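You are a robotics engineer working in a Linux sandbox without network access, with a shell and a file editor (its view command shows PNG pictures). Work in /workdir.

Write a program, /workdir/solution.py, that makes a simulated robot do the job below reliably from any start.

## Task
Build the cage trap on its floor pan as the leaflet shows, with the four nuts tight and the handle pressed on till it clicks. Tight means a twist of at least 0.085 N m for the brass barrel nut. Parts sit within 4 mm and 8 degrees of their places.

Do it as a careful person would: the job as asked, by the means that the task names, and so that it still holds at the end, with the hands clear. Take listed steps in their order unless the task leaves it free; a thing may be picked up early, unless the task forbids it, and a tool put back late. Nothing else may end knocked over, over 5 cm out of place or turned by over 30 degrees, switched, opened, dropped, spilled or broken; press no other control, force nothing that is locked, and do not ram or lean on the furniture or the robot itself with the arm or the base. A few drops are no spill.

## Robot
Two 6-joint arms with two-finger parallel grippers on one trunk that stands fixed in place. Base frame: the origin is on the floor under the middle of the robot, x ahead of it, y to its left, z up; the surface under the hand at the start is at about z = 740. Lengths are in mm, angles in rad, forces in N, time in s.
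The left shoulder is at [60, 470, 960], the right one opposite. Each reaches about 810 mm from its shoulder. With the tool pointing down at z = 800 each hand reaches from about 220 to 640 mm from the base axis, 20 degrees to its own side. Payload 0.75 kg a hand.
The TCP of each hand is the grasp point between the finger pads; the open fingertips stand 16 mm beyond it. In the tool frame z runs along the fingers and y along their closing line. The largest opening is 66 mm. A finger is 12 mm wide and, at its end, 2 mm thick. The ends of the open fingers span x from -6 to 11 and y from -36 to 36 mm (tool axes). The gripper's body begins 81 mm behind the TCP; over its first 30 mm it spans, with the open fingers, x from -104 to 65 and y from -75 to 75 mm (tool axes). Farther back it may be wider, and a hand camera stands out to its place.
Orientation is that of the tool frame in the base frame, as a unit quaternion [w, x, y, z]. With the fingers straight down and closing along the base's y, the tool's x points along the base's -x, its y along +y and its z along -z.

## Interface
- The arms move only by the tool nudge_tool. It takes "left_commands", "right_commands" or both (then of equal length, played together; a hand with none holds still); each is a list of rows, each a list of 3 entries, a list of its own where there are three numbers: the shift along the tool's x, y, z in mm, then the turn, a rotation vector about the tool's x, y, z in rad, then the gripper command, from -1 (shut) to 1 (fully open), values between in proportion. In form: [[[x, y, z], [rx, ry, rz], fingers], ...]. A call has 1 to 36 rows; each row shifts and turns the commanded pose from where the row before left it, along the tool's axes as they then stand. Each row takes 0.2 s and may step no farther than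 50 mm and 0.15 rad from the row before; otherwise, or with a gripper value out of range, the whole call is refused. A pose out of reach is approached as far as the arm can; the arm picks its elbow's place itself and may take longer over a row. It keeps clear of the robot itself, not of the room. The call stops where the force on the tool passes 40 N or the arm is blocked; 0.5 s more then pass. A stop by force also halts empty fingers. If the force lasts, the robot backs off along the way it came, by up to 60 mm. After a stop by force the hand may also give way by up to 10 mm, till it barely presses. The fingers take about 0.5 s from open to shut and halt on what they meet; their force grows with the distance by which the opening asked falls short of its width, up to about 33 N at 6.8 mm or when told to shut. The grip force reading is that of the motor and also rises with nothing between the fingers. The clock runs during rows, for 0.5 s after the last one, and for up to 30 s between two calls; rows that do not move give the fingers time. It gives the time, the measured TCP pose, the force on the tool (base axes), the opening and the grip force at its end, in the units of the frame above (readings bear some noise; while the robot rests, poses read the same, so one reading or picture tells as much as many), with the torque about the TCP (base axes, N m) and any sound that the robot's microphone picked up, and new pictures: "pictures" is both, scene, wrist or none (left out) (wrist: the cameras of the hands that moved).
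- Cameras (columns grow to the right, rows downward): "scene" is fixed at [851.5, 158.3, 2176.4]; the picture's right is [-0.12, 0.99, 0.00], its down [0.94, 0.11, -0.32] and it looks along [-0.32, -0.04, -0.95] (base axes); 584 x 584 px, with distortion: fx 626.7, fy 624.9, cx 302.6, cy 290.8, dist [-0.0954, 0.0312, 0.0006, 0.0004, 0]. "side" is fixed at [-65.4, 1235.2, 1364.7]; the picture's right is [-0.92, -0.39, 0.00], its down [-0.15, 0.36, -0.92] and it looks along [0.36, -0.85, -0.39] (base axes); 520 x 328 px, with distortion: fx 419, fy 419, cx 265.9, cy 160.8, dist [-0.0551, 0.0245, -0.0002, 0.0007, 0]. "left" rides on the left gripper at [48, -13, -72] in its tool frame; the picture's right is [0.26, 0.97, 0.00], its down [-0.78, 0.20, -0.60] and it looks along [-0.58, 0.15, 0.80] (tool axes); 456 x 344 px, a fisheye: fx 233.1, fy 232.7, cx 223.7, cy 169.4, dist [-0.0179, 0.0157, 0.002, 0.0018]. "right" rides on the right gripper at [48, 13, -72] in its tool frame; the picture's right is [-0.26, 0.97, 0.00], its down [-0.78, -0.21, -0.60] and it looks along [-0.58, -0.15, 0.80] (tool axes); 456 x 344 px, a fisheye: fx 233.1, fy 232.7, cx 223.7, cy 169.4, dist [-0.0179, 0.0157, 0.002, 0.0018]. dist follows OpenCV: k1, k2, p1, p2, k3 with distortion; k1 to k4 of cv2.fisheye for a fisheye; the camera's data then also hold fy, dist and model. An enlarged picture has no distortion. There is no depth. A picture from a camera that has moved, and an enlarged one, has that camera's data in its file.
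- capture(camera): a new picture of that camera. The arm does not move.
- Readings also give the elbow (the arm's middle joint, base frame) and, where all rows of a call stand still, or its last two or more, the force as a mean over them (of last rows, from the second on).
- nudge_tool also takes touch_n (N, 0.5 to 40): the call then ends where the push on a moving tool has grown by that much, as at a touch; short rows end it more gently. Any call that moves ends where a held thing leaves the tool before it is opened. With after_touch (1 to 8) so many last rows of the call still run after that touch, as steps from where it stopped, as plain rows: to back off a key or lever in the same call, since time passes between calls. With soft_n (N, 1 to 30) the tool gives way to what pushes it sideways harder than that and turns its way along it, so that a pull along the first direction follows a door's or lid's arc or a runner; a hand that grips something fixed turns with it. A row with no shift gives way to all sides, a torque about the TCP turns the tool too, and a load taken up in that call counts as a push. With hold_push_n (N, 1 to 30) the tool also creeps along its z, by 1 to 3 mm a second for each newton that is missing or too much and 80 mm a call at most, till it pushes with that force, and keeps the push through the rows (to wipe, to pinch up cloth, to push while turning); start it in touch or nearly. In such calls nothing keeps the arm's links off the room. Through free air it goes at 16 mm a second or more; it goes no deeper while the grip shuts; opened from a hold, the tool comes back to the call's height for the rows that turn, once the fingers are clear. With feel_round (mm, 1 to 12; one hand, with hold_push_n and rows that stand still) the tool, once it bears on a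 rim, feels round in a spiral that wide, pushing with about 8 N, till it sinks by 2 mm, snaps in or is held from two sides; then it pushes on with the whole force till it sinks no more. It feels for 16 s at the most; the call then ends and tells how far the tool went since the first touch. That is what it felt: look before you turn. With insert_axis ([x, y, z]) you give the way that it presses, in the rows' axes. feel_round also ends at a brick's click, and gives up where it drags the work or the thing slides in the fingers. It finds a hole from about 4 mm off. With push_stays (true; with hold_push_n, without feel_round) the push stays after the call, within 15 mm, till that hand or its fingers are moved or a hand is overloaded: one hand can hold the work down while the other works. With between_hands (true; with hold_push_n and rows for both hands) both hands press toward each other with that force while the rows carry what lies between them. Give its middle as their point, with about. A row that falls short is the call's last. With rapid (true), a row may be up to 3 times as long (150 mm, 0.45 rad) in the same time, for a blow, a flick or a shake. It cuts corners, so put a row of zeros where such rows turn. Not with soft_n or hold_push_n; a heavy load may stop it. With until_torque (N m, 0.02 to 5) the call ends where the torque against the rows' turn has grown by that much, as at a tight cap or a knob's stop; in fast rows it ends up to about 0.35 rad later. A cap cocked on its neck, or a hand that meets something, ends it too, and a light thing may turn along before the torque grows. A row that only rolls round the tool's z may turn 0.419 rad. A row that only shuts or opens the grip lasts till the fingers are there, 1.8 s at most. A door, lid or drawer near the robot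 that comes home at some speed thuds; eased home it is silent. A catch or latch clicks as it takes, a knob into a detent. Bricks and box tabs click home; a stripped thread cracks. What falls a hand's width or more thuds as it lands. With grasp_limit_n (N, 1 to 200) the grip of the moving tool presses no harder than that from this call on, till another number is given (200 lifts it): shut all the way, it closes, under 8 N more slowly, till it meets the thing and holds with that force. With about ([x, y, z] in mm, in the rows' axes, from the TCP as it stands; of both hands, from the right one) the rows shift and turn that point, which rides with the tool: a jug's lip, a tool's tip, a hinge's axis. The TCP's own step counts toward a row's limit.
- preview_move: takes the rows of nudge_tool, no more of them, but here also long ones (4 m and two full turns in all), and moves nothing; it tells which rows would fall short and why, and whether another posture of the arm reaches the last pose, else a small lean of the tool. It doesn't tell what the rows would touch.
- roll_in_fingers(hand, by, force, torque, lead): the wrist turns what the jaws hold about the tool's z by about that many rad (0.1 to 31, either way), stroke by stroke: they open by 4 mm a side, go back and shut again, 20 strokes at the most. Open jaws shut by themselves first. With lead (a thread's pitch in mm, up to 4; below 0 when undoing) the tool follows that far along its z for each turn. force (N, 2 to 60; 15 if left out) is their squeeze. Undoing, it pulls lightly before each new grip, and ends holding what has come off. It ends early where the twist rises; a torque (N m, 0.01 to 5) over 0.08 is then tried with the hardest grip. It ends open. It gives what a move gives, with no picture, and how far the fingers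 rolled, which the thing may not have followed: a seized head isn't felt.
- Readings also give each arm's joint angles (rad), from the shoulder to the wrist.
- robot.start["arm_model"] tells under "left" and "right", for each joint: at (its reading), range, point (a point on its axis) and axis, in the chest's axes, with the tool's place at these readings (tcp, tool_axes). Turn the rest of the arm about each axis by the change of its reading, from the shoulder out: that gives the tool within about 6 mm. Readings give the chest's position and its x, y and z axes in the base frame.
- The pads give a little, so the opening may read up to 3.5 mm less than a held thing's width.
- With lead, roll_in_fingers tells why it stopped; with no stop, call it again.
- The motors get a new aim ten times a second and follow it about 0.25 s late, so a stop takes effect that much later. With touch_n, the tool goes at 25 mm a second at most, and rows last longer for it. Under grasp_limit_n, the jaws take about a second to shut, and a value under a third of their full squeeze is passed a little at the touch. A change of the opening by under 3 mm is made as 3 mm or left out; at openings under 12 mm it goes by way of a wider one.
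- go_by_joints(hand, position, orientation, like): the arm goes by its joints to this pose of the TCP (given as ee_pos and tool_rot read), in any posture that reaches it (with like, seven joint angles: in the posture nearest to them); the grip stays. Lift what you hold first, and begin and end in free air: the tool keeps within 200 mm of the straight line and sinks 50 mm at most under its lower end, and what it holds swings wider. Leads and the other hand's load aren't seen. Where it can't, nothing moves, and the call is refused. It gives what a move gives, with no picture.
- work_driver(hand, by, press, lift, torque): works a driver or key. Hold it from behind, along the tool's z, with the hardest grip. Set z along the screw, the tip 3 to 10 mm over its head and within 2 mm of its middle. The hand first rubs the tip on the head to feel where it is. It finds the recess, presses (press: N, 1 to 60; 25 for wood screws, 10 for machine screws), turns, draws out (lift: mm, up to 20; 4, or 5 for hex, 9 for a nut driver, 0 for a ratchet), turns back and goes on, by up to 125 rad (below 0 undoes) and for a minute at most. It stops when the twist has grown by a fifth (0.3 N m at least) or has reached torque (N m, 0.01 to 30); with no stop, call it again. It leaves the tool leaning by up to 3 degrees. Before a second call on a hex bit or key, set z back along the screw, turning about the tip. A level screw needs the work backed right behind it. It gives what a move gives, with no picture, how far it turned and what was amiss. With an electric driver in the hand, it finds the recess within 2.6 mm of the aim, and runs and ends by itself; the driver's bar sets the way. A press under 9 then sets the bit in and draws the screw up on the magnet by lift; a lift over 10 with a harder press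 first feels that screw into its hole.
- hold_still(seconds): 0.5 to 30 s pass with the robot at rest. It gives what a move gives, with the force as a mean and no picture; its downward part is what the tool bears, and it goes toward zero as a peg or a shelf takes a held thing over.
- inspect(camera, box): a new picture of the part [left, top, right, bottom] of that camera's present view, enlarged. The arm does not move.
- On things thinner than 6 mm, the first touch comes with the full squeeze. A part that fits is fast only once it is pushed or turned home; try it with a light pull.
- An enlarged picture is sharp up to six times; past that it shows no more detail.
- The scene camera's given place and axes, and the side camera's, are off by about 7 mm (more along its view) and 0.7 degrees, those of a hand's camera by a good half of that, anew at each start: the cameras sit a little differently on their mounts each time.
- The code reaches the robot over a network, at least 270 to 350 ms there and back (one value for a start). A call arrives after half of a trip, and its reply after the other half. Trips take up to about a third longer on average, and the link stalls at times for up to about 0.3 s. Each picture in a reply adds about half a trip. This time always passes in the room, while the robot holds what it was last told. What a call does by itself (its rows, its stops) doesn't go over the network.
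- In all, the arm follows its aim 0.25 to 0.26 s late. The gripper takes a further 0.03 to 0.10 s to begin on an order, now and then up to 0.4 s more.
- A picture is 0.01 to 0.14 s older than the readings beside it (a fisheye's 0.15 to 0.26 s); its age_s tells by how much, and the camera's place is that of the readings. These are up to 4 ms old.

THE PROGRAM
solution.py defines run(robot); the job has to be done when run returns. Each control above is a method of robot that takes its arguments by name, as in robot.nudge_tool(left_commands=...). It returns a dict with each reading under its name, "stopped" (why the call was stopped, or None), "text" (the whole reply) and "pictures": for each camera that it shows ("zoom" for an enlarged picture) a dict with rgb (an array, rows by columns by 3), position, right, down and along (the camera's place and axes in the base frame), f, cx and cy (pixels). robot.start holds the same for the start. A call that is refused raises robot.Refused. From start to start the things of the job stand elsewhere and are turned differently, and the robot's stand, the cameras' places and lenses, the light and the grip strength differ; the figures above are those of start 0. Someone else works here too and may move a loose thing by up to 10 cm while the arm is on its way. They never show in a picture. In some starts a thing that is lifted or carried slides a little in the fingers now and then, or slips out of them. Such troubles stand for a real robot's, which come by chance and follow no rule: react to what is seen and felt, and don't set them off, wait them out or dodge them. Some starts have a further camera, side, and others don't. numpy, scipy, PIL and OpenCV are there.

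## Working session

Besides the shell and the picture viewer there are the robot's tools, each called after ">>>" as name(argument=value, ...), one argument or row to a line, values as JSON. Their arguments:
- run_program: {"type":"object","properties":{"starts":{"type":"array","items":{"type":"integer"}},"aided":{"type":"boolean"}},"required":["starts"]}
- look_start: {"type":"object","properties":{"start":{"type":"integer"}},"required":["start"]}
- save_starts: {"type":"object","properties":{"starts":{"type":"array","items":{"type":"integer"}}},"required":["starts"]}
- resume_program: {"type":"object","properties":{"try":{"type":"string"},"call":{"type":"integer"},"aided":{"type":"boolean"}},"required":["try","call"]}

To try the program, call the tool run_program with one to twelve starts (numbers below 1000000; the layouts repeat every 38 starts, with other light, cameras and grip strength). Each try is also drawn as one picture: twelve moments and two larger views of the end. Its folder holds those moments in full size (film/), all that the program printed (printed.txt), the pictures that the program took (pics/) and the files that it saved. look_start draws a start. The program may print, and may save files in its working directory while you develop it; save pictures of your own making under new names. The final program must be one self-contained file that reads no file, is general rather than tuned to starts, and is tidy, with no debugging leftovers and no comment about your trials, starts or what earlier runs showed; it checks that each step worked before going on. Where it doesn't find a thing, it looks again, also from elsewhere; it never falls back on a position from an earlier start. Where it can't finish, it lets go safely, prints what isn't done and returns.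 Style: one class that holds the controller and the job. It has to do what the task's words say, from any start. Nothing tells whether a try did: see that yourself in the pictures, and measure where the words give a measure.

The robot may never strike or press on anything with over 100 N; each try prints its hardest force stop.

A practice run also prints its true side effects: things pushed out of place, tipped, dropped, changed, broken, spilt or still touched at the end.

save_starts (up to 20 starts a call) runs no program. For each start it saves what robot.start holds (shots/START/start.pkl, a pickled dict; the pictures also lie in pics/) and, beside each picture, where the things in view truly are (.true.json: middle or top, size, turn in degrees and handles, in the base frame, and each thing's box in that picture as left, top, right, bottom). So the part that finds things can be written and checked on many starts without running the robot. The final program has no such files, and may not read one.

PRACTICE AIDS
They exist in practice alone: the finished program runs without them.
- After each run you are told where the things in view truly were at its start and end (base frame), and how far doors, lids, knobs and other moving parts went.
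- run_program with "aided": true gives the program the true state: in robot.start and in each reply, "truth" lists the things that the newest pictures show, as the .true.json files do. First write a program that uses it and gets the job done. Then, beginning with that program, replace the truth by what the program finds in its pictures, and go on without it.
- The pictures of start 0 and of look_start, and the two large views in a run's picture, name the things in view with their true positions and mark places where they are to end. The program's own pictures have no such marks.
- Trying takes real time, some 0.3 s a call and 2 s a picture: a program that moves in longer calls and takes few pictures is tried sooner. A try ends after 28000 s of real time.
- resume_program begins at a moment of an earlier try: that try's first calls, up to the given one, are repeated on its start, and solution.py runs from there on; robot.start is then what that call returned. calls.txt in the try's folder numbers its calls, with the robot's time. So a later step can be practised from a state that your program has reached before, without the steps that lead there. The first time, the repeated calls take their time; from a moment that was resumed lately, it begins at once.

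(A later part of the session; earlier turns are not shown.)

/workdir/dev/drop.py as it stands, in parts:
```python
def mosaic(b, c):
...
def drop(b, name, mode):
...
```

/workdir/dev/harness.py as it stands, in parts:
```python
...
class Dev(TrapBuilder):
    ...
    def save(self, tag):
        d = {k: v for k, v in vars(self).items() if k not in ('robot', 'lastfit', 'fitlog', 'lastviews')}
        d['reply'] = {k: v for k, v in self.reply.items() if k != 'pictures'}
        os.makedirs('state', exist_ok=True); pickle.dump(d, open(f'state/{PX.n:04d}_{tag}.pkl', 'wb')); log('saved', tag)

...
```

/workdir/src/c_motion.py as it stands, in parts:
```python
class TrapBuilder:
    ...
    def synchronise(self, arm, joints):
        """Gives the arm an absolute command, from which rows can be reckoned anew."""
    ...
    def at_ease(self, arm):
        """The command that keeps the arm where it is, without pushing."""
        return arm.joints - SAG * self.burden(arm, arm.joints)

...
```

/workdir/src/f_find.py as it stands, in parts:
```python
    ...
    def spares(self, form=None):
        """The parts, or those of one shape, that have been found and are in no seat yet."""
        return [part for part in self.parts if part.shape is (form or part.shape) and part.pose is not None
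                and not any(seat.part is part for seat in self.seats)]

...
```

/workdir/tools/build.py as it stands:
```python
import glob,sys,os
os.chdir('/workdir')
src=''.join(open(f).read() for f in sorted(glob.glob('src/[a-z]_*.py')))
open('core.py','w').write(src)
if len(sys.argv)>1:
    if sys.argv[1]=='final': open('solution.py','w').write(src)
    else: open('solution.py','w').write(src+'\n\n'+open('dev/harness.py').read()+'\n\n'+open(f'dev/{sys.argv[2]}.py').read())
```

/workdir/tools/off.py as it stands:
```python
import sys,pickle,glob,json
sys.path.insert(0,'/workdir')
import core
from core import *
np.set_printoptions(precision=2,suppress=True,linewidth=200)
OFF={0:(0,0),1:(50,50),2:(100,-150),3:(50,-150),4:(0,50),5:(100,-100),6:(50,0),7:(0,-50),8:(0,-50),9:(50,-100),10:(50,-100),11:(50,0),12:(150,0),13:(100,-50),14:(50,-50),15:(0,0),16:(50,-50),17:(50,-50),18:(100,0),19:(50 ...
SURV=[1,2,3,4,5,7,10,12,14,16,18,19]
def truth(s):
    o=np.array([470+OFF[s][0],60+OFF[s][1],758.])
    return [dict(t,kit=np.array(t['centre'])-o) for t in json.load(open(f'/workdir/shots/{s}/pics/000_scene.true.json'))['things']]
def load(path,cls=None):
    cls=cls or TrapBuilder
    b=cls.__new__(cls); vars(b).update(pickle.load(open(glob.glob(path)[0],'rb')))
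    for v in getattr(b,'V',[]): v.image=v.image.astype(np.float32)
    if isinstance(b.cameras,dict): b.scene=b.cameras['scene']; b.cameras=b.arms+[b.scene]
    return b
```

```bash
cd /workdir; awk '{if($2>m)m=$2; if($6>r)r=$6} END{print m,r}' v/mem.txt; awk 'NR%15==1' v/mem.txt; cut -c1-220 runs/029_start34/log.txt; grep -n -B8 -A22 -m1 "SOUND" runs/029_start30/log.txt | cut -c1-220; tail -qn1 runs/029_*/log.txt
```

```text
2639 405328
15:44:01 394 3590 1 1.27 16144
15:51:32 334 3650 1 0.02 16144
15:59:03 2457 1526 19 7.50 317704
16:06:35 2124 1859 19 1.74 281640
16:14:06 2440 1543 19 3.00 395900
16:21:38 2243 1741 19 0.91 311648
16:29:08 2337 1647 19 0.65 404152
16:36:39 2201 1782 19 0.39 313280
16:44:10 2204 1779 19 0.82 318120
16:51:42 2248 1736 19 1.62 322592
16:59:13 1151 2833 11 0.79 258944
17:06:44 613 3370 4 0.18 258944
17:14:15 558 3425 3 0.25 241672
[4 t13 w20]     l traverse<calibrate<prepare 19 at [ -8.4 111.7 218.1] miss [ 0.9 -2.9  0.9 -1.3 -0.5 -0.6] F [ 7.  -3.9  1.1] [ 0.03  0.1  -0.06] o 66.0
[5 t13 w23] register left True match 0.76 938 step [-15.22   7.15  -6.68 -72.82   3.46  52.84] moved [ 14.64  -8.25   5.92  72.1   -4.02 -52.8 ]
[6 t18 w27] RECOVER NoneType: None
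[9 t24 w34]     l traverse<travel<park<withdraw 16 at [-161.   532.4  248.9] miss [-0.8 -0.6 -0.1 -0.7 -2.2  1.4] F [2.8 0.1 0.9] [ 0.    0.07 -0.04] o 66.0
[9 t24 w34] RECOVER NoneType: None
[12 t29 w40]     r traverse<travel<park<withdraw 11 at [-160.1 -533.1  250.7] miss [ 0.1 -0.1  1.7 -1.2 -4.6 -3.9] F [ 1.9 -2.1  1.3] [0.03 0.07 0.02] o 66.0
[12 t29 w40] RECOVER NoneType: None
[14 t31 w43] RECOVER NoneType: None
[16 t33 w45] RECOVER NoneType: None
[18 t35 w50] RECOVER NoneType: None
[20 t37 w53] RECOVER NoneType: None
[22 t39 w56] RECOVER NoneType: None
[24 t41 w60] RECOVER NoneType: None
[26 t43 w62] RECOVER NoneType: None
[28 t45 w65] END cpu 2.59
255-[317 t546 w1022] PLAN long panel left pinch [ 0.  0. 84.] z [-0.   -0.26 -0.97] ->  [-52.   0.   7.] [-0.   -0.26 -0.97] q [-0.82  0.77  1.07 -0.28  1.12  0.85] drop 0 cost 0.64 room 0 cpu 0.04
256-[318 t554 w1027]     l traverse<travel<take 19 at [ 86.2 312.5 132.4] miss [ 1.2 -0.4  0.1 -1.5  0.7  2.8] F [2.2 0.9 0.9] [ 0.04  0.1  -0.05] o 23.0
257-[320 t554 w1031] observe <genexpr> long panel True match 0.73 0.74 0.73 0.75 597 step [ 0.3  0.3  0.9  2.6 -1.7  0.6] at [ 85.3 300.3  50.9] true [ 85. 300.  50.]
258-[321 t558 w1033]     l glide<take 3 at [ 86.1 306.5 109. ] miss [ 1.  -0.1 -0.1 -2.7 -1.6  0.7] F [0.2 0.6 1.6] [ 0.02  0.13 -0.03] o 23.0
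259-[322 t559 w1034]     l glide<take 4 at [ 83.9 300.3  82.6] miss [-1.3  0.1 -2.2  0.6 11.  -5.3] F [-2.2  0.7  1. ] [-0.01  0.   -0.01] o 23.0
260-[323 t560 w1035]     l settle<take 1 at [ 85.7 300.8  83.9] miss [ 0.5  0.6 -1.   3.5 -0.5  3. ] F [ 4.  -0.8 -0.8] [ 0.    0.07 -0.03] o 23.0
261-[324 t561 w1037] shut left (3, 200) 1.9 33.1 F [ 4.6 -1.  -0.3] [ 0.01  0.12 -0.07]
262-[325 t563 w1040]     l glide 4 at [ 85.5 299.9 113.1] miss [-0.7 -0.7 -2.2 -3.8  2.5  3.5] F [-0.1 -0.2 -2.6] [-0.04 -0.08  0.02] o 1.9 part [ 85.8 299.3  29.7]
263:[326 t566 w1046] SOUND stopped in row 6 (left hand): the held thing left the tool; the commanded pose is now the measured one thud
264-[327 t567 w1047] RECOVER RuntimeError: the left arm was stopped: stopped in row 6 (left hand): the held thing left the tool; the commanded pose is now the measured one
265-[334 t570 w1057] observe confirm long panel False match 0.39 0.37 0.37 0.38 884 step [0. 0. 0. 0. 0. 0.] at [ 85.3 300.3  50.9] true [ 13. 308.  17.]
266-[335 t577 w1061]     l traverse<travel<park<seek 9 at [-159.1  533.1  250.6] miss [ 1.1  0.1  1.6  0.4 -2.4 -2.3] F [2.6 1.1 1.1] [-0.07  0.07 -0.04] o 66.0
267-[336 t581 w1064]     r traverse<travel<park<seek 14 at [-159.2 -532.2  250.7] miss [ 1.   0.7  1.7 -5.  -4.7  1. ] F [ 2.6 -0.2  0.3] [-0.07 -0.07  0.02] o 66.0
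268-[339 t581 w1070] register left True match 0.73 1723 step [ 0.07  0.23  0.39  0.06  0.04 -0.29] moved [-0.04 -0.15 -0.22 -0.06 -0.02  0.1 ]
269-[342 t581 w1076] register right True match 0.74 1425 step [-0.02 -0.1   0.38 -0.37 -0.5  -0.35] moved [-0.01  0.05 -0.2   0.21  0.24  0.12]
270-[345 t581 w1082] register scene True match 0.81 3094 step [-0.46 -0.55  0.64  0.53 -0.66  0.02] moved [ 0.34  0.42 -0.48 -0.43  0.49  0.02]
271-[397 t662 w1276]   part bait cup (array([-0.89, 82.17,  2.91]), array([-0.,  0.,  1.]))
272-[397 t662 w1276]   part nut (array([-179.76, -345.46,    0.03]), array([-0.,  0.,  1.]))
273-[397 t662 w1276]   part nut (array([-154.73, -420.48,    0.17]), array([-0.,  0.,  1.]))
274-[397 t662 w1276]   part nut (array([ -41.64, -401.28,    0.02]), array([0., 0., 1.]))
275-[397 t662 w1276]   part nut (array([-142.86, -339.37,    0.12]), array([-0.,  0.,  1.]))
276-[397 t662 w1276]   part handle (array([-179.98, -214.72,    0.01]), array([0., 0., 1.]))
277-[397 t662 w1276]   part lever (array([-132.07,   19.48,    0.02]), array([0., 0., 1.]))
278-[398 t669 w1280]     l traverse<watch<seek 12 at [-134.   137.9  321.3] miss [-0.9  0.5 -1.1 -2.  -0.7 -0.4] F [-1.6  3.9 -1.3] [-0.08  0.    0.02] o 66.0
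279-[399 t671 w1282]     r traverse<watch<seek 5 at [ -43.2 -418.   231.9] miss [-1.3 -0.1 -1.3  2.8  1.9  1.2] F [-3.1 -1.1  0. ] [0.   0.06 0.07] o 66.0
280-[402 t671 w1287] register left True match 0.75 1972 step [-0.07 -0.12  0.06  0.57 -0.7   0.56] moved [ 0.05  0.09 -0.01 -0.31  0.33 -0.2 ]
281-[405 t671 w1292] register right True match 0.75 1035 step [ 0.1  -0.01 -0.2  -1.23  1.47  1.22] moved [-0.18 -0.03  0.1   0.37 -0.78 -0.55]
282-[408 t671 w1298] register scene True match 0.8 3076 step [-0.34 -0.39  0.52  0.37 -0.51 -0.09] moved [ 0.22  0.26 -0.34 -0.27  0.33  0.08]
283-[458 t749 w1445]   part bait cup (array([-0.89, 82.17,  2.91]), array([-0.,  0.,  1.]))
284-[458 t749 w1445]   part nut (array([-179.76, -345.46,    0.03]), array([-0.,  0.,  1.]))
285-[458 t749 w1445]   part nut (array([-154.73, -420.48,    0.17]), array([-0.,  0.,  1.]))
[949 t2017 w3962] END cpu 167.98
[1032 t2260 w4253] END cpu 206.24
[980 t2004 w4070] END cpu 188.4
[1011 t2267 w4182] END cpu 724.95
[922 t1958 w3691] END cpu 160.94
[1281 t1967 w3583] END cpu 720.7
[28 t45 w65] END cpu 2.59
[919 t1933 w3748] END cpu 154.57
[983 t1939 w3849] END cpu 180.12
[1061 t2371 w5029] END cpu 170.59
```

```bash
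cd /workdir && cat src/e_calib.py
```

```text
    def find_jig(self):
        """Swings the arms aside, searches the table for the jig and moves the origin of all poses to it."""
        for arm in self.arms:
            self.synchronise(arm, np.array([0.8 * arm.side, -0.25, 1.85, 0, 1.5, 0]))
        middle = shift([550, 0, 740 - TABLE])
        steps = grid(np.arange(-200, 201, 10), np.arange(-300, 301, 10), [0], [0], [0], np.arange(-0.4, 0.41, 0.04))
        for _ in range(3):
            view = self.look(self.scene, apply(middle, self.jig.shape.corners), 200)
            lines = [self.outline(view, self.jig.shape, middle, [])]
            motions = motion(steps, middle[:3, 3])
            scores = np.concatenate([self.rate(lines, batch, 2, 300) for batch in np.array_split(motions, 60)])
            guess = motions[scores.argmax()] @ middle
            fit = self.align([view], self.jig.shape, guess, spread([10, 10, 20], 0.02), [])
            if fit.match > 0.45:
                break
        else:
            raise RuntimeError("the jig is not to be seen")
        eye = self.scene.base[:3, 3]
        yaw = np.arctan2(fit.pose[Y, X], fit.pose[X, X])
        change = shift(apply(inv(fit.pose), eye)) @ turn(Z, -yaw) @ shift(-eye)
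        self.rebase(change)
        change[Z, 3] = max(change[Z, 3], -middle[Z, 3])  # one camera tells little about heights
        self.scenery, self.board_start = placed(change, STAND) + ROOM, np.eye(4)

    def rebase(self, change):
        """Moves the robot, its cameras and the room in the kit frame."""
        self.scenery, self.board_start = placed(change, self.scenery), change @ self.board_start
        for camera in self.cameras:
            camera.base, camera.nominal_base = change @ camera.base, change @ camera.nominal_base
            camera.sightings = [(joints, change @ pose, weight) for joints, pose, weight in camera.sightings]
        self.note(self.reply)

    def track_jig(self, cameras, least=1.0):
        """Keeps the origin on the jig, in case that has moved by at least so much."""
        views = self.pictures(cameras, self.jig.shape.corners, 40)
        stayed, moved = (self.align(views, self.jig.shape, np.eye(4), spread([mm, mm, 0.01], [1e-5, 1e-5, mm / 400]),
                                    self.kit_solids(self.jig)) for mm in (0.02, 12))
        is_better = moved.match > max(stayed.match + 0.04 * least, MATCH)
        if is_better and not is_near(moved.pose, np.eye(4), least, least / 250):
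            self.rebase(inv(moved.pose))

    def vantages(self, arm, target, ranges, elevations, count=1500):
        """Random postures from which the hand's camera has a point ahead of the fingers."""
        draw = self.random.uniform
        sights = (shift(target) @ turn(Z, draw(-np.pi, np.pi, count)) @ turn(Y, np.pi / 2 + draw(*elevations, count))
                  @ rise(-draw(*ranges, count)) @ turn(Z, draw(-np.pi, np.pi, count)))
        postures = self.solve(arm, sights @ turn(X, -0.38) @ inv(arm.mount))
        return postures[self.leeway(postures) > 0.1]

    def calibrate(self, arm):
        """Looks at the pan from postures that tell most about the arm's errors, till these are known."""
        pan = grid((-85, 85), (-145, 145), (0, 100))
        for _ in range(20):
            if len(arm.sightings) == 9:
                return
            postures = self.vantages(arm, [0, 0, 30], (250, 380), (0.6, 1.5))[:80]
            doubts = np.array([self.camera_doubt(arm, joints) for joints in postures])
            worth = np.linalg.slogdet(doubts + 4 * JITTER)[1] - 0.6 * abs(postures - arm.joints).max(1)
            margin = 50.0 if len(arm.sightings) < 3 else 25.0
            for joints in postures[np.argsort(-worth)]:
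                room = self.clearance(arm, joints, self.obstacles(arm), WIDE, limit=margin + 1)[0]
                if room > margin and (stops := self.route(arm, joints, margin=margin)):
                    self.traverse(arm, stops)
                    self.register([self.look(arm, pan)])
                    break
        raise RuntimeError(f"the {arm.name} arm could not be calibrated")
```

View /workdir/runs/029_start34/film.png

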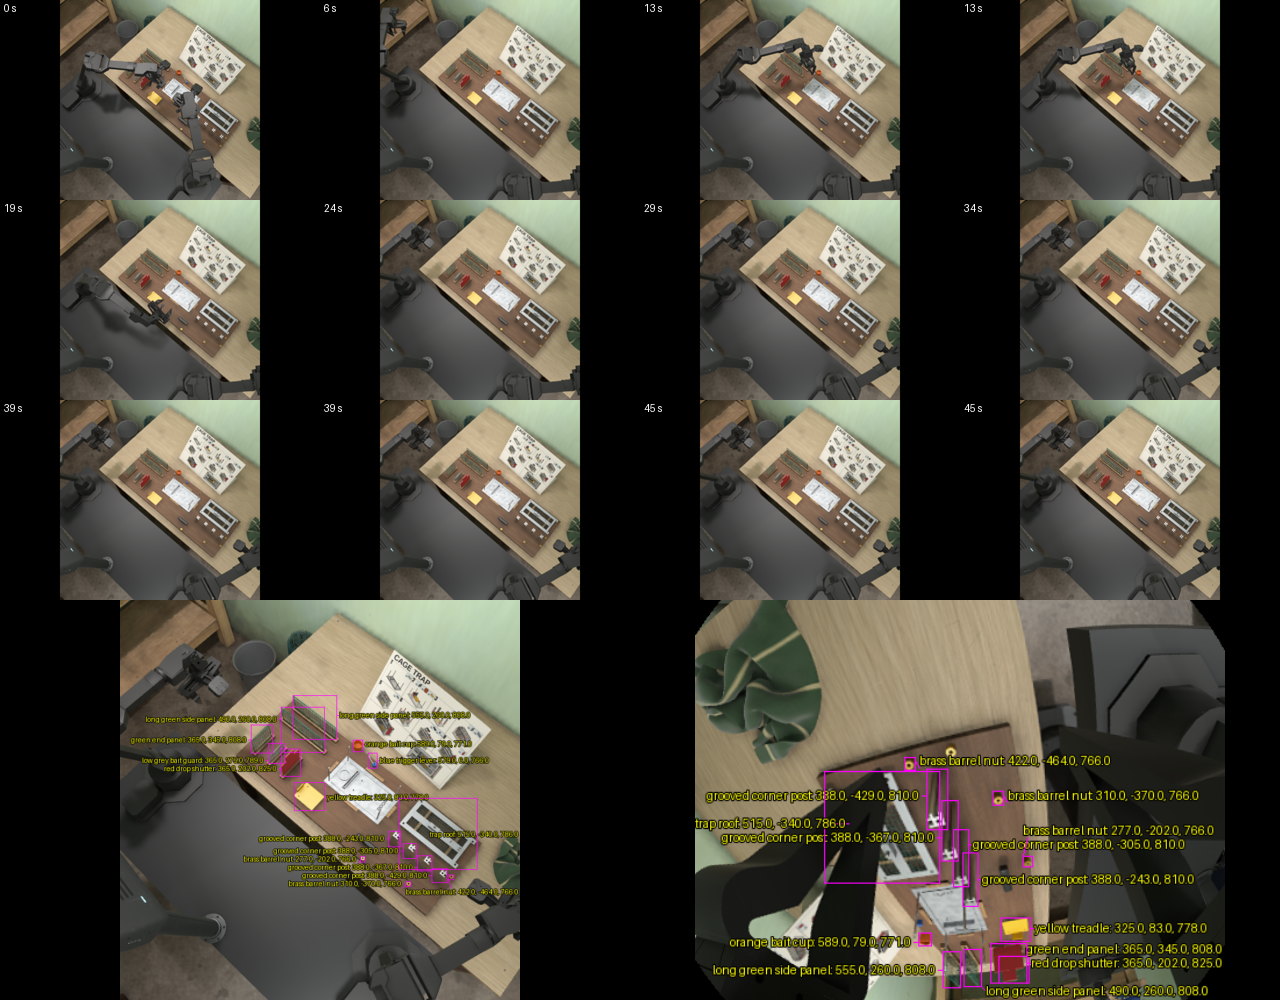

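```bash
cd /workdir && sed -n 6p runs/029_start34/replies.txt; sed -n 6p runs/029_start34/calls.txt | cut -c1-200; awk 'NR>285' runs/029_start30/log.txt | grep -v "register\|   part" | sed -n 1,42p | cut -c1-230; ls runs/029_start30/dbg | sed -n '95,125p' | tr '\n' ' '
```

```text
6 nudge_tool t=17.5 left joints allow a turn about the tool's z of: [1.396, -4.712]
6 17.5 s nudge_tool
[459 t755 w1449]     l traverse<watch<seek 3 at [-105.6  138.3  313.2] miss [ 1.3  0.2 -0.5  2.8 -2.3  3.2] F [-1.5  2.5  0.3] [0.06 0.04 0.03] o 66.0
[460 t757 w1451]     r traverse<watch<seek 3 at [ -80.3 -404.6  267.4] miss [ 1.   0.3 -0.4 -1.1 -0.4  2.3] F [ 3.6 -0.2  0.2] [0.05 0.08 0.03] o 66.0
[527 t848 w1628]     l traverse<watch<seek 9 at [-26.8 358.8 276.2] miss [ 0.1  0.  -0.2 -3.3 -1.4 -2.5] F [ 4.8 -0.3  1.5] [ 0.05  0.1  -0.08] o 66.0
[528 t850 w1630]     r traverse<watch<seek 6 at [ -41.6 -291.6  298.1] miss [-0.4 -0.5 -0.7  1.4  2.6 -4.2] F [-2.7 -1.2 -1.8] [ 0.06 -0.04 -0.01] o 66.0
[593 t939 w1799]     l traverse<watch<seek 4 at [-66.9 268.7 320.3] miss [ 0.1 -0.7 -1.2  0.7  3.7 -0.1] F [ 0.7 -0.3 -1.5] [-0.03  0.03 -0.01] o 66.0
[594 t941 w1801]     r traverse<watch<seek 4 at [ -82.1 -357.3  279.9] miss [ 0.9  0.5 -0.2  3.8  2.9 -0.9] F [3.9 0.9 0.7] [-0.02  0.08  0.02] o 66.0
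[681 t1062 w2016]     l traverse<watch<seek 10 at [-30.7 382.8 279.1] miss [ 0.3  0.1 -0.   0.6  0.5 -1.5] F [-2.8 -0.6 -1.6] [ 0.06 -0.04  0.03] o 66.0
[682 t1064 w2018]     r traverse<watch<seek 4 at [  13.3 -417.2  252.6] miss [ 0.6 -0.8 -0.3 -2.  -4.6 -3.2] F [-3.6  0.7 -0.8] [-0.06 -0.09 -0.06] o 66.0
[753 t1165 w2202]     l traverse<watch<seek 11 at [ 25.1 392.6 240.6] miss [ 0.1 -0.4  0.3  1.3  0.7  3.4] F [-2.9 -0.2 -0.1] [-0.04  0.07 -0.1 ] o 66.0
[754 t1168 w2205]     r traverse<watch<seek 9 at [ -79.3 -134.5  304.4] miss [-1.5  0.4 -0.7 -1.9  2.3  1.5] F [-2.3 -4.1 -2.3] [ 0.06 -0.04  0.07] o 66.0
[825 t1264 w2372]     l traverse<watch<seek 5 at [-85.3 345.7 310.4] miss [ 0.6 -1.2  0.3 -5.2 -2.6 -0.3] F [ 2.7 -0.1  2.1] [-0.01  0.08 -0.05] o 66.0
[826 t1266 w2375]     r traverse<watch<seek 4 at [-129.7 -158.4  293.4] miss [ 0.4 -0.4 -0.3  0.7  3.3  2.8] F [2.1 4.7 1. ] [-0.06  0.04 -0.02] o 66.0
[852 t1296 w2446] PLAN long panel left pinch [86.    0.   84.74] z [ 0.1  -1.    0.02] -> air [-89.14  14.69 259.62] [ 0.41 -0.7  -0.59] q [-0.99 -0.04  1.66 -0.12  0.59 -2.48] drop 0 cost 14.45 room -2.69 cpu 3.32
[853 t1309 w2456]     l traverse<travel<take 25 at [ 35.7 439.4  38.1] miss [-0.  -0.3 -0.  -1.9 -0.2 -3.2] F [-3.3 -1.1  1.3] [ 0.09 -0.03  0.01] o 14.6
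[855 t1309 w2460] observe <genexpr> long panel True match 0.65 0.62 0.64 0.64 1055 step [ 0.7 -0.   0.3 15.8 13.5 -4.3] at [ 12.6 307.7  16.3] true [ 13. 308.  17.]
[856 t1313 w2462]     l glide<take 3 at [ 38.9 417.   28.2] miss [-0.3 -0.6  0.4 -4.   1.6 -0.2] F [0.9 0.7 1.4] [-0.03  0.06 -0.07] o 14.6
[857 t1314 w2464]     l glide<take 4 at [ 41.6 397.4  16.2] miss [ 0.4  1.4  0.7  2.7 -4.5 -1.9] F [0.7 0.  0.8] [-0.05  0.05 -0.09] o 14.6
[858 t1315 w2467]     l settle<take 1 at [ 42.  396.7  15.6] miss [ 0.9  0.8  0.1  0.4 -0.5  6.6] F [1.8 2.2 1.7] [-0.04  0.01 -0.09] o 14.6
[861 t1320 w2478]     l glide<back_off<shut<shut 5 at [ 38.2 439.1  40.1] miss [ 0.3 -0.6  0.2 -0.1 -3.7  0.5] F [ 1.8 -0.8 -1.7] [ 0.01 -0.01  0.05] o 19.9
[861 t1320 w2478] shut left (3, 200) 19.9 0.0 F [ 1.8 -0.8 -1.7] [ 0.01 -0.01  0.05]
[861 t1320 w2478] RECOVER RuntimeError: the left hand shut to 9.9 mm instead of 3 mm
[864 t1322 w2485] PLAN long panel left pinch [87.05 -0.   83.17] z [-0.07 -1.    0.  ] -> air [-101.09  -86.24  154.82] [-0.19 -0.97 -0.14] q [-0.57  0.5   1.66 -1.78  1.17  2.21] drop 0 cost 14.15 room -2.69 cpu 2.44
[865 t1329 w2491]     l traverse<travel<take 16 at [ 42.9 439.8  38.5] miss [ 0.5 -1.2 -0.7  1.8  2.2 -2. ] F [-2.7 -0.9  1.9] [ 0.03 -0.01  0.05] o 23.0
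[867 t1329 w2496] observe <genexpr> long panel True match 0.63 0.63 0.66 0.66 1056 step [ 0.3 -1.5  0.3 -5.7 -9.5 -2.7] at [ 12.9 306.2  16.6] true [ 13. 306.  17.]
[868 t1333 w2498]     l glide<take 3 at [ 41.2 416.9  27.4] miss [-0.2 -0.6 -0.  -0.1  2.2 -6. ] F [1.2 1.6 0.8] [-0.04  0.02 -0.11] o 23.0
[869 t1334 w2501]     l glide<take 4 at [ 39.6 395.1  15.5] miss [-0.4 -0.2 -0.4 -3.5  1.1  4.5] F [1.2 0.6 1.1] [-0.05  0.02 -0.04] o 23.0
[872 t1339 w2509]     l glide<back_off<shut<shut 5 at [ 43.4 440.3  39.2] miss [0.3 0.7 0.  3.2 0.2 0.8] F [-1.4 -0.3 -2.2] [ 0.06 -0.02  0.07] o 19.6
[872 t1339 w2509] shut left (3, 200) 19.6 0.1 F [-1.4 -0.3 -2.2] [ 0.06 -0.02  0.07]
[872 t1339 w2509] RECOVER RuntimeError: the left hand shut to 9.5 mm instead of 3 mm
[875 t1341 w2516] PLAN long panel left pinch [86.71  0.   83.69] z [-0.07 -1.    0.01] -> air [  -3.29 -103.38  234.5 ] [ 0.51 -0.62 -0.6 ] q [-0.97  0.49  0.95  0.05  0.79  0.15] drop 0 cost 13.87 room -2.69 cpu 2.78
[876 t1346 w2519]     l traverse<travel<take 1 at [ 43.  438.5  39.4] miss [ 0.3 -0.7  0.5 -5.  -0.3 -4.7] F [ 4.   1.4 -2.8] [-0.09  0.04 -0.05] o 22.6
[878 t1346 w2524] observe <genexpr> long panel True match 0.68 0.64 0.65 0.64 1052 step [  0.5  -0.8  -0.3  15.2  -3.4 -10.5] at [ 13.4 305.4  16.3] true [ 14. 306.  17.]
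[879 t1349 w2526]     l glide<take 3 at [ 42.5 416.3  28.5] miss [-0.8  0.5 -0.3  2.1 -3.8 -0.9] F [2.6 0.4 0.5] [-0.09  0.01 -0.07] o 22.6
[880 t1351 w2528]     l glide<take 4 at [ 42.4 394.3  17.3] miss [0.4 0.3 0.6 1.6 3.3 1.7] F [1.1 0.2 1.2] [-0.01  0.04 -0.09] o 22.6
[883 t1355 w2539]     l glide<back_off<shut<shut 5 at [ 45.4 437.3  42.4] miss [-0.3 -0.9 -0.7 -4.   5.   3.3] F [-0.2  0.3 -1.8] [ 0.01 -0.03  0.07] o 20.2
[883 t1355 w2539] shut left (3, 200) 20.2 0.2 F [-0.2  0.3 -1.8] [ 0.01 -0.03  0.07]
[883 t1355 w2539] RECOVER RuntimeError: the left hand shut to 10.4 mm instead of 3 mm
[887 t1361 w2547]     l traverse<travel<park<reconsider 9 at [-159.3  533.1  249.7] miss [ 0.9  0.1  0.7  0.3 -4.8 -1.6] F [2.4 1.  1.2] [-0.06  0.08  0.01] o 66.0
[888 t1364 w2550]     r traverse<travel<park<reconsider 11 at [-160.4 -532.8  249.4] miss [-0.2  0.1  0.4 -1.   0.4  1.4] F [3.  0.1 0.6] [0.   0.06 0.  ] o 66.0
[937 t1429 w2699] PLAN long panel left pinch [86.2   0.   84.16] z [ 0.06 -1.   -0.01] -> air [-52.05  34.53 203.73] [-0.12 -0.76 -0.64] q [-0.57  0.25  1.39 -0.94  1.2   1.72] drop 0 cost 12.69 room -1.53 cpu 3.1
[938 t1440 w2706]     l traverse<travel<take 9 at [ 39.5 429.6  50.1] miss [-0.9 -0.8  0.  -1.5  4.1 -2.9] F [-3.4 -2.   1.3] [ 0.03  0.01 -0.03] o 22.8
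[940 t1440 w2711] observe <genexpr> long panel True match 0.66 0.66 0.67 0.66 1036 step [  0.5  -0.6  -0.2 -15.8   5.8   0. ] at [ 13.9 304.8  16. ] true [ 15. 305.  17.]
1034_095_<genexpr>.jpg 1045_096_<genexpr>.jpg 1058_097_reg.jpg 1061_098_reg.jpg 1064_099_reg.jpg 1107_100_<genexpr>.jpg 1118_101_<genexpr>.jpg 1129_102_<genexpr>.jpg 1141_103_reg.jpg 1144_104_reg.jpg 1147_105_reg.jpg 1190_106_<genexpr>.jpg 1201_107_<genexpr>.jpg 1213_108_<genexpr>.jpg 1225_109_reg.jpg 1228_110_reg.jpg 1231_111_reg.jpg 1274_112_<genexpr>.jpg 
```

```bash
cd /workdir && for s in 36 1 37; do grep -B3 "RECOVER R" runs/029_start$s/log.txt | grep -v SOUND | cut -c1-200; done | head -40; for s in 3 29; do grep -B3 -A60 "DELIBERATE" runs/029_start$s/log.txt | grep -v "register\|   part" | head -16 | cut -c1-220; done; grep -h -i "short\|clear of\|out of reach" runs/029_start*/replies.txt | cut -c1-260 | head
```

```text
[441 t790 w1436]     r settle<offer<put<put 1 at [ -1.7   6.8 131.7] miss [-1.6 -1.3 -6.9 -3.   3.6 -2. ] F [ 5.4  4.9 -2.5] [-0.06  0.01  0.04] o 15.5 part [ -1.6  -1.3 118.1]
[442 t791 w1439]     r put<put 1 at [ -1.5   6.9 134.7] miss [ 0.1  0.1  3.  -2.2  0.3 -1.1] F [ 1.8  3.  -3.8] [-0.14  0.06  0.  ] o 15.5 part [ -1.5  -1.2 121.1]
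[443 t792 w1441]     r glide<put<put 3 at [ -0.4   8.4 155.8] miss [ 1.1  1.5  5.2  5.8 -4.8  2.5] F [-2.2 -1.7 -3.2] [ 0.06 -0.05 -0.04] o 15.5 part [ -0.3   0.4 142.1]
[443 t792 w1441] RECOVER RuntimeError: the right hand is held up
--
[625 t1222 w2439]     r spin<tighten 44 at [  53.2 -109.8  119.1] miss [ 0.4 -0.1 -2.  -2.   2.1  1.1] F [-4.9 -3.2  0.1] [-0.02 -0.03 -0.06] o 25.6
[628 t1224 w2445] observe measure nut True match 0.61 0.60 0.61 0.62 238 step [ 0.1 -0.1  0.8 -1.1 -4.3  0. ] at [  53.  -111.1  121.9] true [  53. -111.  121.]
[632 t1250 w2526] RECOVER RuntimeError: the right arm was stopped: stopped in row 6 (right hand): the held thing left the tool; the commanded pose is now the measured one
--
[641 t1261 w2550]     r glide<tighten 4 at [  49.4 -110.   118.7] miss [-2.   0.7 -3.  -0.7  6.4  3.1] F [0.9 1.2 0.8] [-0.06  0.07  0.04] o 26.3
[642 t1262 w2551]     r settle<spin<tighten 1 at [  52.1 -110.9  120.5] miss [ 0.7 -0.2  0.2  2.1 -0.  -2.8] F [-4.8 -2.8  0.2] [ 0.03 -0.09 -0.05] o 26.3
[647 t1300 w2657] RECOVER RuntimeError: the right arm was stopped: stopped in row 18 (right hand): the held thing left the tool; the commanded pose is now the measured one
[337 t617 w1108] shut left (3, 200) 2.0 33.1 F [-0.3  0.9  4.3] [ 0.06 -0.01 -0.06]
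[338 t619 w1112]     l glide 4 at [ 20.2 300.3 111.8] miss [-0.2  0.5 -2.8  0.7  8.6  1.6] F [ 0.5  0.4 -2.6] [ 0.   -0.03  0.09] o 2.0 part [ 19.3 300.8  27.7]
[339 t623 w1116]     r traverse<travel<park<make_way 12 at [-160.1 -529.5  248.4] miss [ 0.1  3.5 -0.6 -4.  -7.4  5.2] F [2.4 1.1 0.5] [-0.02 -0.12  0.02] o 66.0
[340 t627 w1122] RECOVER RuntimeError: the left hand is held up
[945 t2189 w4705] observe gauge lever True match 0.47 0.49 0.54 0.40 267 step [  8.    1.4  -0.6   4.5  -1.  353.8] at [  8.9 -73.6 128.7] true [  0. -74. 128.]
[946 t2192 w4712]     r put<put 1 at [  0.8 -51.4 130. ] miss [-0.3 -0.1 -0.1 -3.5 -1.5  7.7] F [-0.6  0.3 -2.2] [ 0.07 -0.09  0.02] o 12.2 part [  0.7 -52.  120.8]
[947 t2194 w4717]     r glide<put<put 3 at [ -0.1 -51.7 153. ] miss [-0.9 -0.4 -0.7  1.2  0.8  4.2] F [-0.4 -0.8 -2. ] [ 0.03 -0.04 -0.02] o 12.2 part [ -0.2 -52.3 143.8]
[947 t2194 w4717] RECOVER RuntimeError: the lever has missed its way in
--
[966 t2217 w4785]     r glide<lower<put<put 2 at [  1.5 -51.4 121.1] miss [ 1.1  0.1  3.   4.  -5.8  0.5] F [1.1 0.2 4.6] [-0.22  0.1  -0.02] o 12.2 part [  1.2 -51.8 112. ]
[968 t2220 w4790]     r glide<back_off<put<put 5 at [ -9.  -60.3 169.9] miss [-0.2 -0.4  1.1  0.8 -0.8  0. ] F [ 2.2  1.4 -1.7] [ 0.05 -0.05  0.  ] o 24.1
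[970 t2220 w4795] observe confirm lever True match 0.34 0.39 0.35 0.45 202 step [ -0.2   1.8  -5.8 199.2  -8.1 -49. ] at [ -0.2 -73.4 113.1] true [ -8. -72. 119.]
[970 t2220 w4795] RECOVER RuntimeError: the lever does not sit as it should
[835 t1824 w3488] shut right (3, 200) 2.2 33.1 F [0.7 0.1 0.4] [-0.19  0.12  0.05]
[837 t1828 w3492]     l glide<back_off 5 at [-93.1 107.9 268. ] miss [ 0.8  0.1 -1.2 -2.4  1.4  4.9] F [ 1.6 -1.  -1.7] [-0.08 -0.11  0.08] o 17.1
[838 t1828 w3494] PLAN shutter right pinch [  9.97   0.   121.55] z [ 0.12  0.48 -0.87] ->  [   0. -110.    7.] [ 0.5  -0.   -0.87] q [ 0.64  0.41  1.65 -0.44  0.71  0.95] drop 0 cost 0.53 room -1 cpu 0.01
[838 t1828 w3494] DELIBERATE DROP
[839 t1830 w3496] SOUND None thud
[841 t1833 w3500] RECOVER RuntimeError: dropped on purpose
[848 t1837 w3510] observe confirm shutter False match 0.30 0.30 0.28 0.29 568 step [0. 0. 0. 0. 0. 0.] at [-105.2  239.8   68. ] true [-108.   51.   67.]
[849 t1845 w3514]     l traverse<travel<park<seek 14 at [-159.6  534.4  250.7] miss [ 0.7  1.4  1.7  0.7 -1.9  2.9] F [ 3.  -0.5  1.2] [-0.05 -0.04 -0.03] o 66.0
[850 t1850 w3518]     r traverse<travel<park<seek 16 at [-157.9 -534.1  248. ] miss [ 2.3 -1.1 -1.   0.4 -3.6 -1.7] F [ 3.7 -1.9  1. ] [ 0.01 -0.04 -0.04] o 66.0
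[863 t1860 w3551] PLAN shutter right pinch [  0.   0. 126.] z [ 0.04  0.13 -0.99] ->  [   0. -110.    7.] [ 0.13 -0.   -0.99] q [ 0.54  0.6   1.21 -0.03  1.21  0.56] drop 0 cost 0.64 room 0 cpu 0.02
[864 t1873 w3558]     r traverse<travel<take 16 at [-112.8   46.9  175.4] miss [-2.2  1.6 -0.4  0.6 -0.6  3.7] F [-4.  -4.6 -0.7] [ 0.06 -0.01  0.  ] o 22.6
[866 t1873 w3562] observe <genexpr> shutter True match 0.72 0.72 0.72 0.72 446 step [-0.2  0.   0.1  0.5 -0.7 -2.7] at [-108.9   51.5   67.8] true [-108.   51.   67.]
[867 t1876 w3564]     r glide<take 3 at [-108.6   47.2  150.5] miss [ 1.4 -1.1 -0.6 -2.2  0.8 -2.5] F [-0.2  0.1  0.6] [-0.1  -0.02  0.02] o 22.6
[868 t1878 w3565]     r glide<take 4 at [-107.7   50.8  126.7] miss [ 1.4 -0.7  0.3 -2.4  0.5 -1.4] F [1.  1.3 1.4] [-0.08  0.02  0.01] o 22.6
[869 t1879 w3566]     r settle<take 1 at [-109.5   52.   124.8] miss [-0.4  0.5 -1.6 -1.3  0.9 -1.2] F [3.1 3.7 0. ] [-0.04  0.    0.01] o 22.6
[870 t1880 w3567]     r settle<take 1 at [-109.4   52.4  127.4] miss [-0.3  0.8  1.   2.1 -2.3 -1.1] F [ 3.6  4.7 -0.4] [ 0.01 -0.04  0.  ] o 22.6
[896 t1708 w3243] shut right (3, 200) 2.0 32.0 F [1.7 0.5 3.1] [0.06 0.11 0.07]
[898 t1711 w3246]     l glide<back_off 5 at [-127.1   59.7  317.4] miss [-1.   0.3 -1.4  1.7 -0.1 -2. ] F [ 2.  -3.1 -0.2] [-0.07 -0.03  0.05] o 17.2
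[899 t1711 w3248] PLAN shutter right pinch [ 11.2    0.   120.81] z [-0.11  0.55 -0.83] ->  [   0. -110.    7.] [ 0.51 -0.   -0.86] q [ 0.92  0.5   1.51 -0.57  0.84 -1.85] drop 0 cost 0.5 room -1 cpu 0.02
[899 t1711 w3248] DELIBERATE DROP
[900 t1713 w3250] SOUND None thud
[902 t1716 w3253] SOUND None thud, thud
[902 t1716 w3253] RECOVER RuntimeError: dropped on purpose
[908 t1719 w3261] observe confirm shutter False match 0.37 0.36 0.36 0.35 338 step [0. 0. 0. 0. 0. 0.] at [-104.8  240.4   67.3] true [-829.  562. -757.]
[909 t1726 w3264]     l traverse<travel<park<seek 13 at [-159.1  533.2  250.9] miss [ 1.1  0.2  1.9  0.4 -1.6 -1.9] F [3.3 0.9 0.1] [-0.01 -0.08  0.  ] o 66.0
[910 t1730 w3268]     r traverse<travel<park<seek 14 at [-158.9 -533.7  250. ] miss [ 1.3 -0.7  1.  -4.7 -2.7  2. ] F [2.2 0.4 1. ] [ 0.05 -0.1  -0.01] o 66.0
[920 t1740 w3288]     l traverse<watch<seek 10 at [-14.6 219.2 327.1] miss [ 2.  -0.   0.1  1.9 -0.4 -1.4] F [-3.7  2.5 -1.4] [-0.08 -0.08 -0.02] o 66.0
[921 t1744 w3290]     r traverse<watch<seek 12 at [ -62.2 -133.4  301.1] miss [-0.6  1.3 -0.2  2.1  3.9  4.6] F [-3.3 -4.7 -3.4] [ 0.06 -0.02  0.02] o 66.0
[970 t1820 w3461] RECOVER RuntimeError: there is no way to bring the shutter to its place
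[973 t1853 w3518] RECOVER RuntimeError: there is no way to bring the shutter to its place
[976 t1886 w3572] RECOVER RuntimeError: there is no way to bring the shutter to its place
[979 t1918 w3632] RECOVER RuntimeError: there is no way to bring the shutter to its place
```

```bash
cd /workdir/tools && cat > t_a.py <<'E'
from off import *
for s,n in((34,6),(1,340)):
    f=open(f'../runs/029_start{s}/mov.pkl','rb'); L=[]
    try:
        while 1: L.append(pickle.load(f))
    except EOFError: pass
    L=[m for m in L if m['arm']=='left']
    a=[m for m in L if m['n']<n][-1]; c=[m for m in L if m['n']>n][0]
    print(s,'before',a['q'],'after',c['q0'],'cmd',c['c0'],'next goal',c['postures'][-1])
E
python3 t_a.py; grep -A4 "^\[340 " ../runs/029_start1/log.txt | cut -c1-220; grep "PLAN long" ../runs/029_start1/log.txt | cut -c1-220;  sed -n 340,342p ../runs/029_start1/replies.txt; grep -c "held up" ../runs/02[4-9]*/log.txt | grep -v ":0"
cd ..; cat > dev/mos.py <<E
$(sed -n 1,11p dev/drop.py)

def run(robot):
    import glob
    b = Dev(robot); b.load(sorted(glob.glob('/workdir/runs/029_start30/state/*.pkl'))[-1])
    part = b.spares(next(s for s in b.seats if not s.done).shape)[0]; part.pose, part.entry = None, 0
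    for a in b.arms: b.synchronise(a, b.at_ease(a)); a.jaws = 66
    b.M = [mosaic(b, c) for c in b.cameras]; b.truth = PX.truth; b.save('drop_long')
E
python3 tools/build.py dev mos
```

```text
34 before [-0.6   0.65  0.89 -0.52  1.4  -0.25] after [-1.44  0.73  1.11  0.92  1.33  1.64] cmd [-1.44  0.71  1.1   0.92  1.33  1.64] next goal [ 0.11 -0.38  2.06 -0.06  1.41  1.58]
1 before [ 0.14  0.63  1.41 -0.66  1.33 -1.2 ] after [-0.42  0.84  0.63 -0.59  1.41 -1.96] cmd [-0.42  0.82  0.62 -0.59  1.41 -1.96] next goal [-0.42  0.86  0.64 -0.59  1.4  -1.96]
[340 t627 w1122] RECOVER RuntimeError: the left hand is held up
[343 t628 w1128] observe gauge long panel True match 0.74 0.71 0.74 0.74 568 step [-0.1  0.4  0.9  0.9  5.4  2.3] at [ 52.3  -0.5 190.1] true [ 52.  -1. 190.]
[345 t631 w1133] PLAN long panel left pinch [-0.85  0.12 83.17] z [ 0.02 -0.62 -0.79] ->  [52.  0.  7.] [ 0.   -0.61 -0.79] q [-0.42  0.93  0.9  -0.66  1.14 -1.75] drop 0 cost 0.91 room -1 cpu 0.04
[346 t634 w1135]     l traverse<travel<put<put 2 at [ 52.3  -0.8 207. ] miss [ 0.5  0.1  0.8  0.7 -1.   1.3] F [ 1.4 -0.2  0.1] [ 0.02  0.08 -0.03] o 2.0 part [ 52.5   0.2 123.8]
[347 t638 w1140]     r traverse<watch<put<put 15 at [-155.1  -18.6  239.4] miss [-2.2 -0.3 -0.6 -4.5  3.1  0.8] F [ 0.2 -7.   0.9] [0.03 0.05 0.13] o 66.0
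[331 t603 w1095] PLAN long panel left pinch [ 0.  0. 84.] z [-0.   -0.61 -0.79] ->  [52.  0.  7.] [-0.   -0.61 -0.79] q [-0.42  0.93  0.89 -0.66  1.15 -1.76] drop 0 cost 1.13 room 0 cpu 0.07
[345 t631 w1133] PLAN long panel left pinch [-0.85  0.12 83.17] z [ 0.02 -0.62 -0.79] ->  [52.  0.  7.] [ 0.   -0.61 -0.79] q [-0.42  0.93  0.9  -0.66  1.14 -1.75] drop 0 cost 0.91 room -1 cpu 0.04
[367 t662 w1204] PLAN long panel left pinch [ 0.  0. 84.] z [-0.   -0.13 -0.99] ->  [-52.   0.   7.] [-0.   -0.13 -0.99] q [-0.69  0.74  1.12 -0.1   1.24  0.91] drop 0 cost 0.65 room 0 cpu 0.05
340 nudge_tool t=627.3 left joints allow a turn about the tool's z of: [4.887, -1.047]
341 go_by_joints t=628.4 
342 inspect t=628.4 1.44 times; it has an f, cx and cy of its own
../runs/025_start20/log.txt:2
../runs/026_start23/log.txt:1
../runs/027_start10/log.txt:1
../runs/027_start20/log.txt:1
../runs/029_start1/log.txt:1
../runs/029_start36/log.txt:1
```

>>> resume_program(
  try="029_start30",
  call=336,
  aided=true,
)

```text
start 30: the program crashed; ended at 581 s after 0 calls; force stops 0; side effects: none; picture: runs/030_start30/film.png
truly, at the start (base frame, mm): yellow treadle middle [325.0, 132.0, 778.0], turned -90.0 degrees; orange bait cup middle [582.0, -55.0, 771.0], turned 25.0 degrees; grooved corner post middle [388.0, -193.0, 810.0], turned -90.0 degrees; grooved corner post middle [388.0, -255.0, 810.0], turned -90.0 degrees; grooved corner post middle [388.0, -317.0, 810.0], turned -90.0 degrees; grooved corner post middle [388.0, -379.0, 810.0], turned -90.0 degrees; long green side panel middle [555.0, 310.0, 808.0], turned -90.0 degrees; long green side panel middle [490.0, 310.0, 808.0], turned -90.0 degrees; green end panel middle [365.0, 395.0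, 808.0], turned 0.0 degrees; low grey bait guard middle [365.0, 325.0, 789.0], turned 0.0 degrees; red drop shutter middle [365.0, 252.0, 825.0], turned 0.0 degrees; trap roof middle [515.0, -290.0, 786.0], turned -90.0 degrees; blue trigger lever middle [359.0, 39.0, 766.0], turned 22.0 degrees; brass barrel nut middle [290.0, -335.0, 766.0], turned 177.0 degrees; brass barrel nut middle [428.0, -391.0, 766.0], turned 154.0 degrees; brass barrel nut middle [327.0, -329.0, 766.0], turned -49.0 degrees
truly, at the end (base frame, mm): yellow treadle middle [470.0, 3.0, 773.0], turned -90.0 degrees; orange bait cup middle [469.0, 92.0, 774.0], turned 106.0 degrees; grooved corner post middle [520.0, 117.0, 813.0], turned -179.0 degrees; grooved corner post middle [519.0, -98.0, 813.0], turned 89.0 degrees; grooved corner post middle [422.0, 118.0, 813.0], turned -90.0 degrees; grooved corner post middle [421.0, -97.0, 813.0], turned 0.0 degrees; long green side panel middle [483.0, 318.0, 775.0], turned -86.0 degrees; long green side panel middle [522.0, 10.0, 815.0], turned -90.0 degrees; green end panel middle [365.0, 395.0, 808.0], turned 0.0 degrees; low grey bait guard middle [470.0, 62.0, 792.0], turned 180.0 degrees; red drop shutter middle [365.0, 251.0, 825.0], turned 0.0 degrees; trap roof middle [515.0, -290.0, 786.0], turned -90.0 degrees; blue trigger lever middle [359.0, 39.0, 766.0], turned 22.0 degrees; brass barrel nut middle [290.0, -335.0, 766.0], turned 177.0 degrees; brass barrel nut middle [428.0, -391.0, 766.0], turned 154.0 degrees; brass barrel nut middle [327.0, -329.0, 766.0], turned -49.0 degrees
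Traceback (most recent call last):
  File "solution.py", line 2187, in run
    b = Dev(robot); b.load(sorted(glob.glob('/workdir/runs/029_start30/state/*.pkl'))[-1])
  File "solution.py", line 2073, in __init__
    super().__init__(PX)
    ~~~~~~~~~~~~~~~~^^^^
  File "solution.py", line 596, in __init__
    *self.arms, self.scene = self.cameras = [self.new_camera(name) for name in ("left", "right", "scene")]
                                             ~~~~~~~~~~~~~~~^^^^^^
  File "solution.py", line 602, in new_camera
    picture = start["pictures"][name]
              ~~~~~~~~~~~~~~~~~^^^^^^
KeyError: 'left'
```

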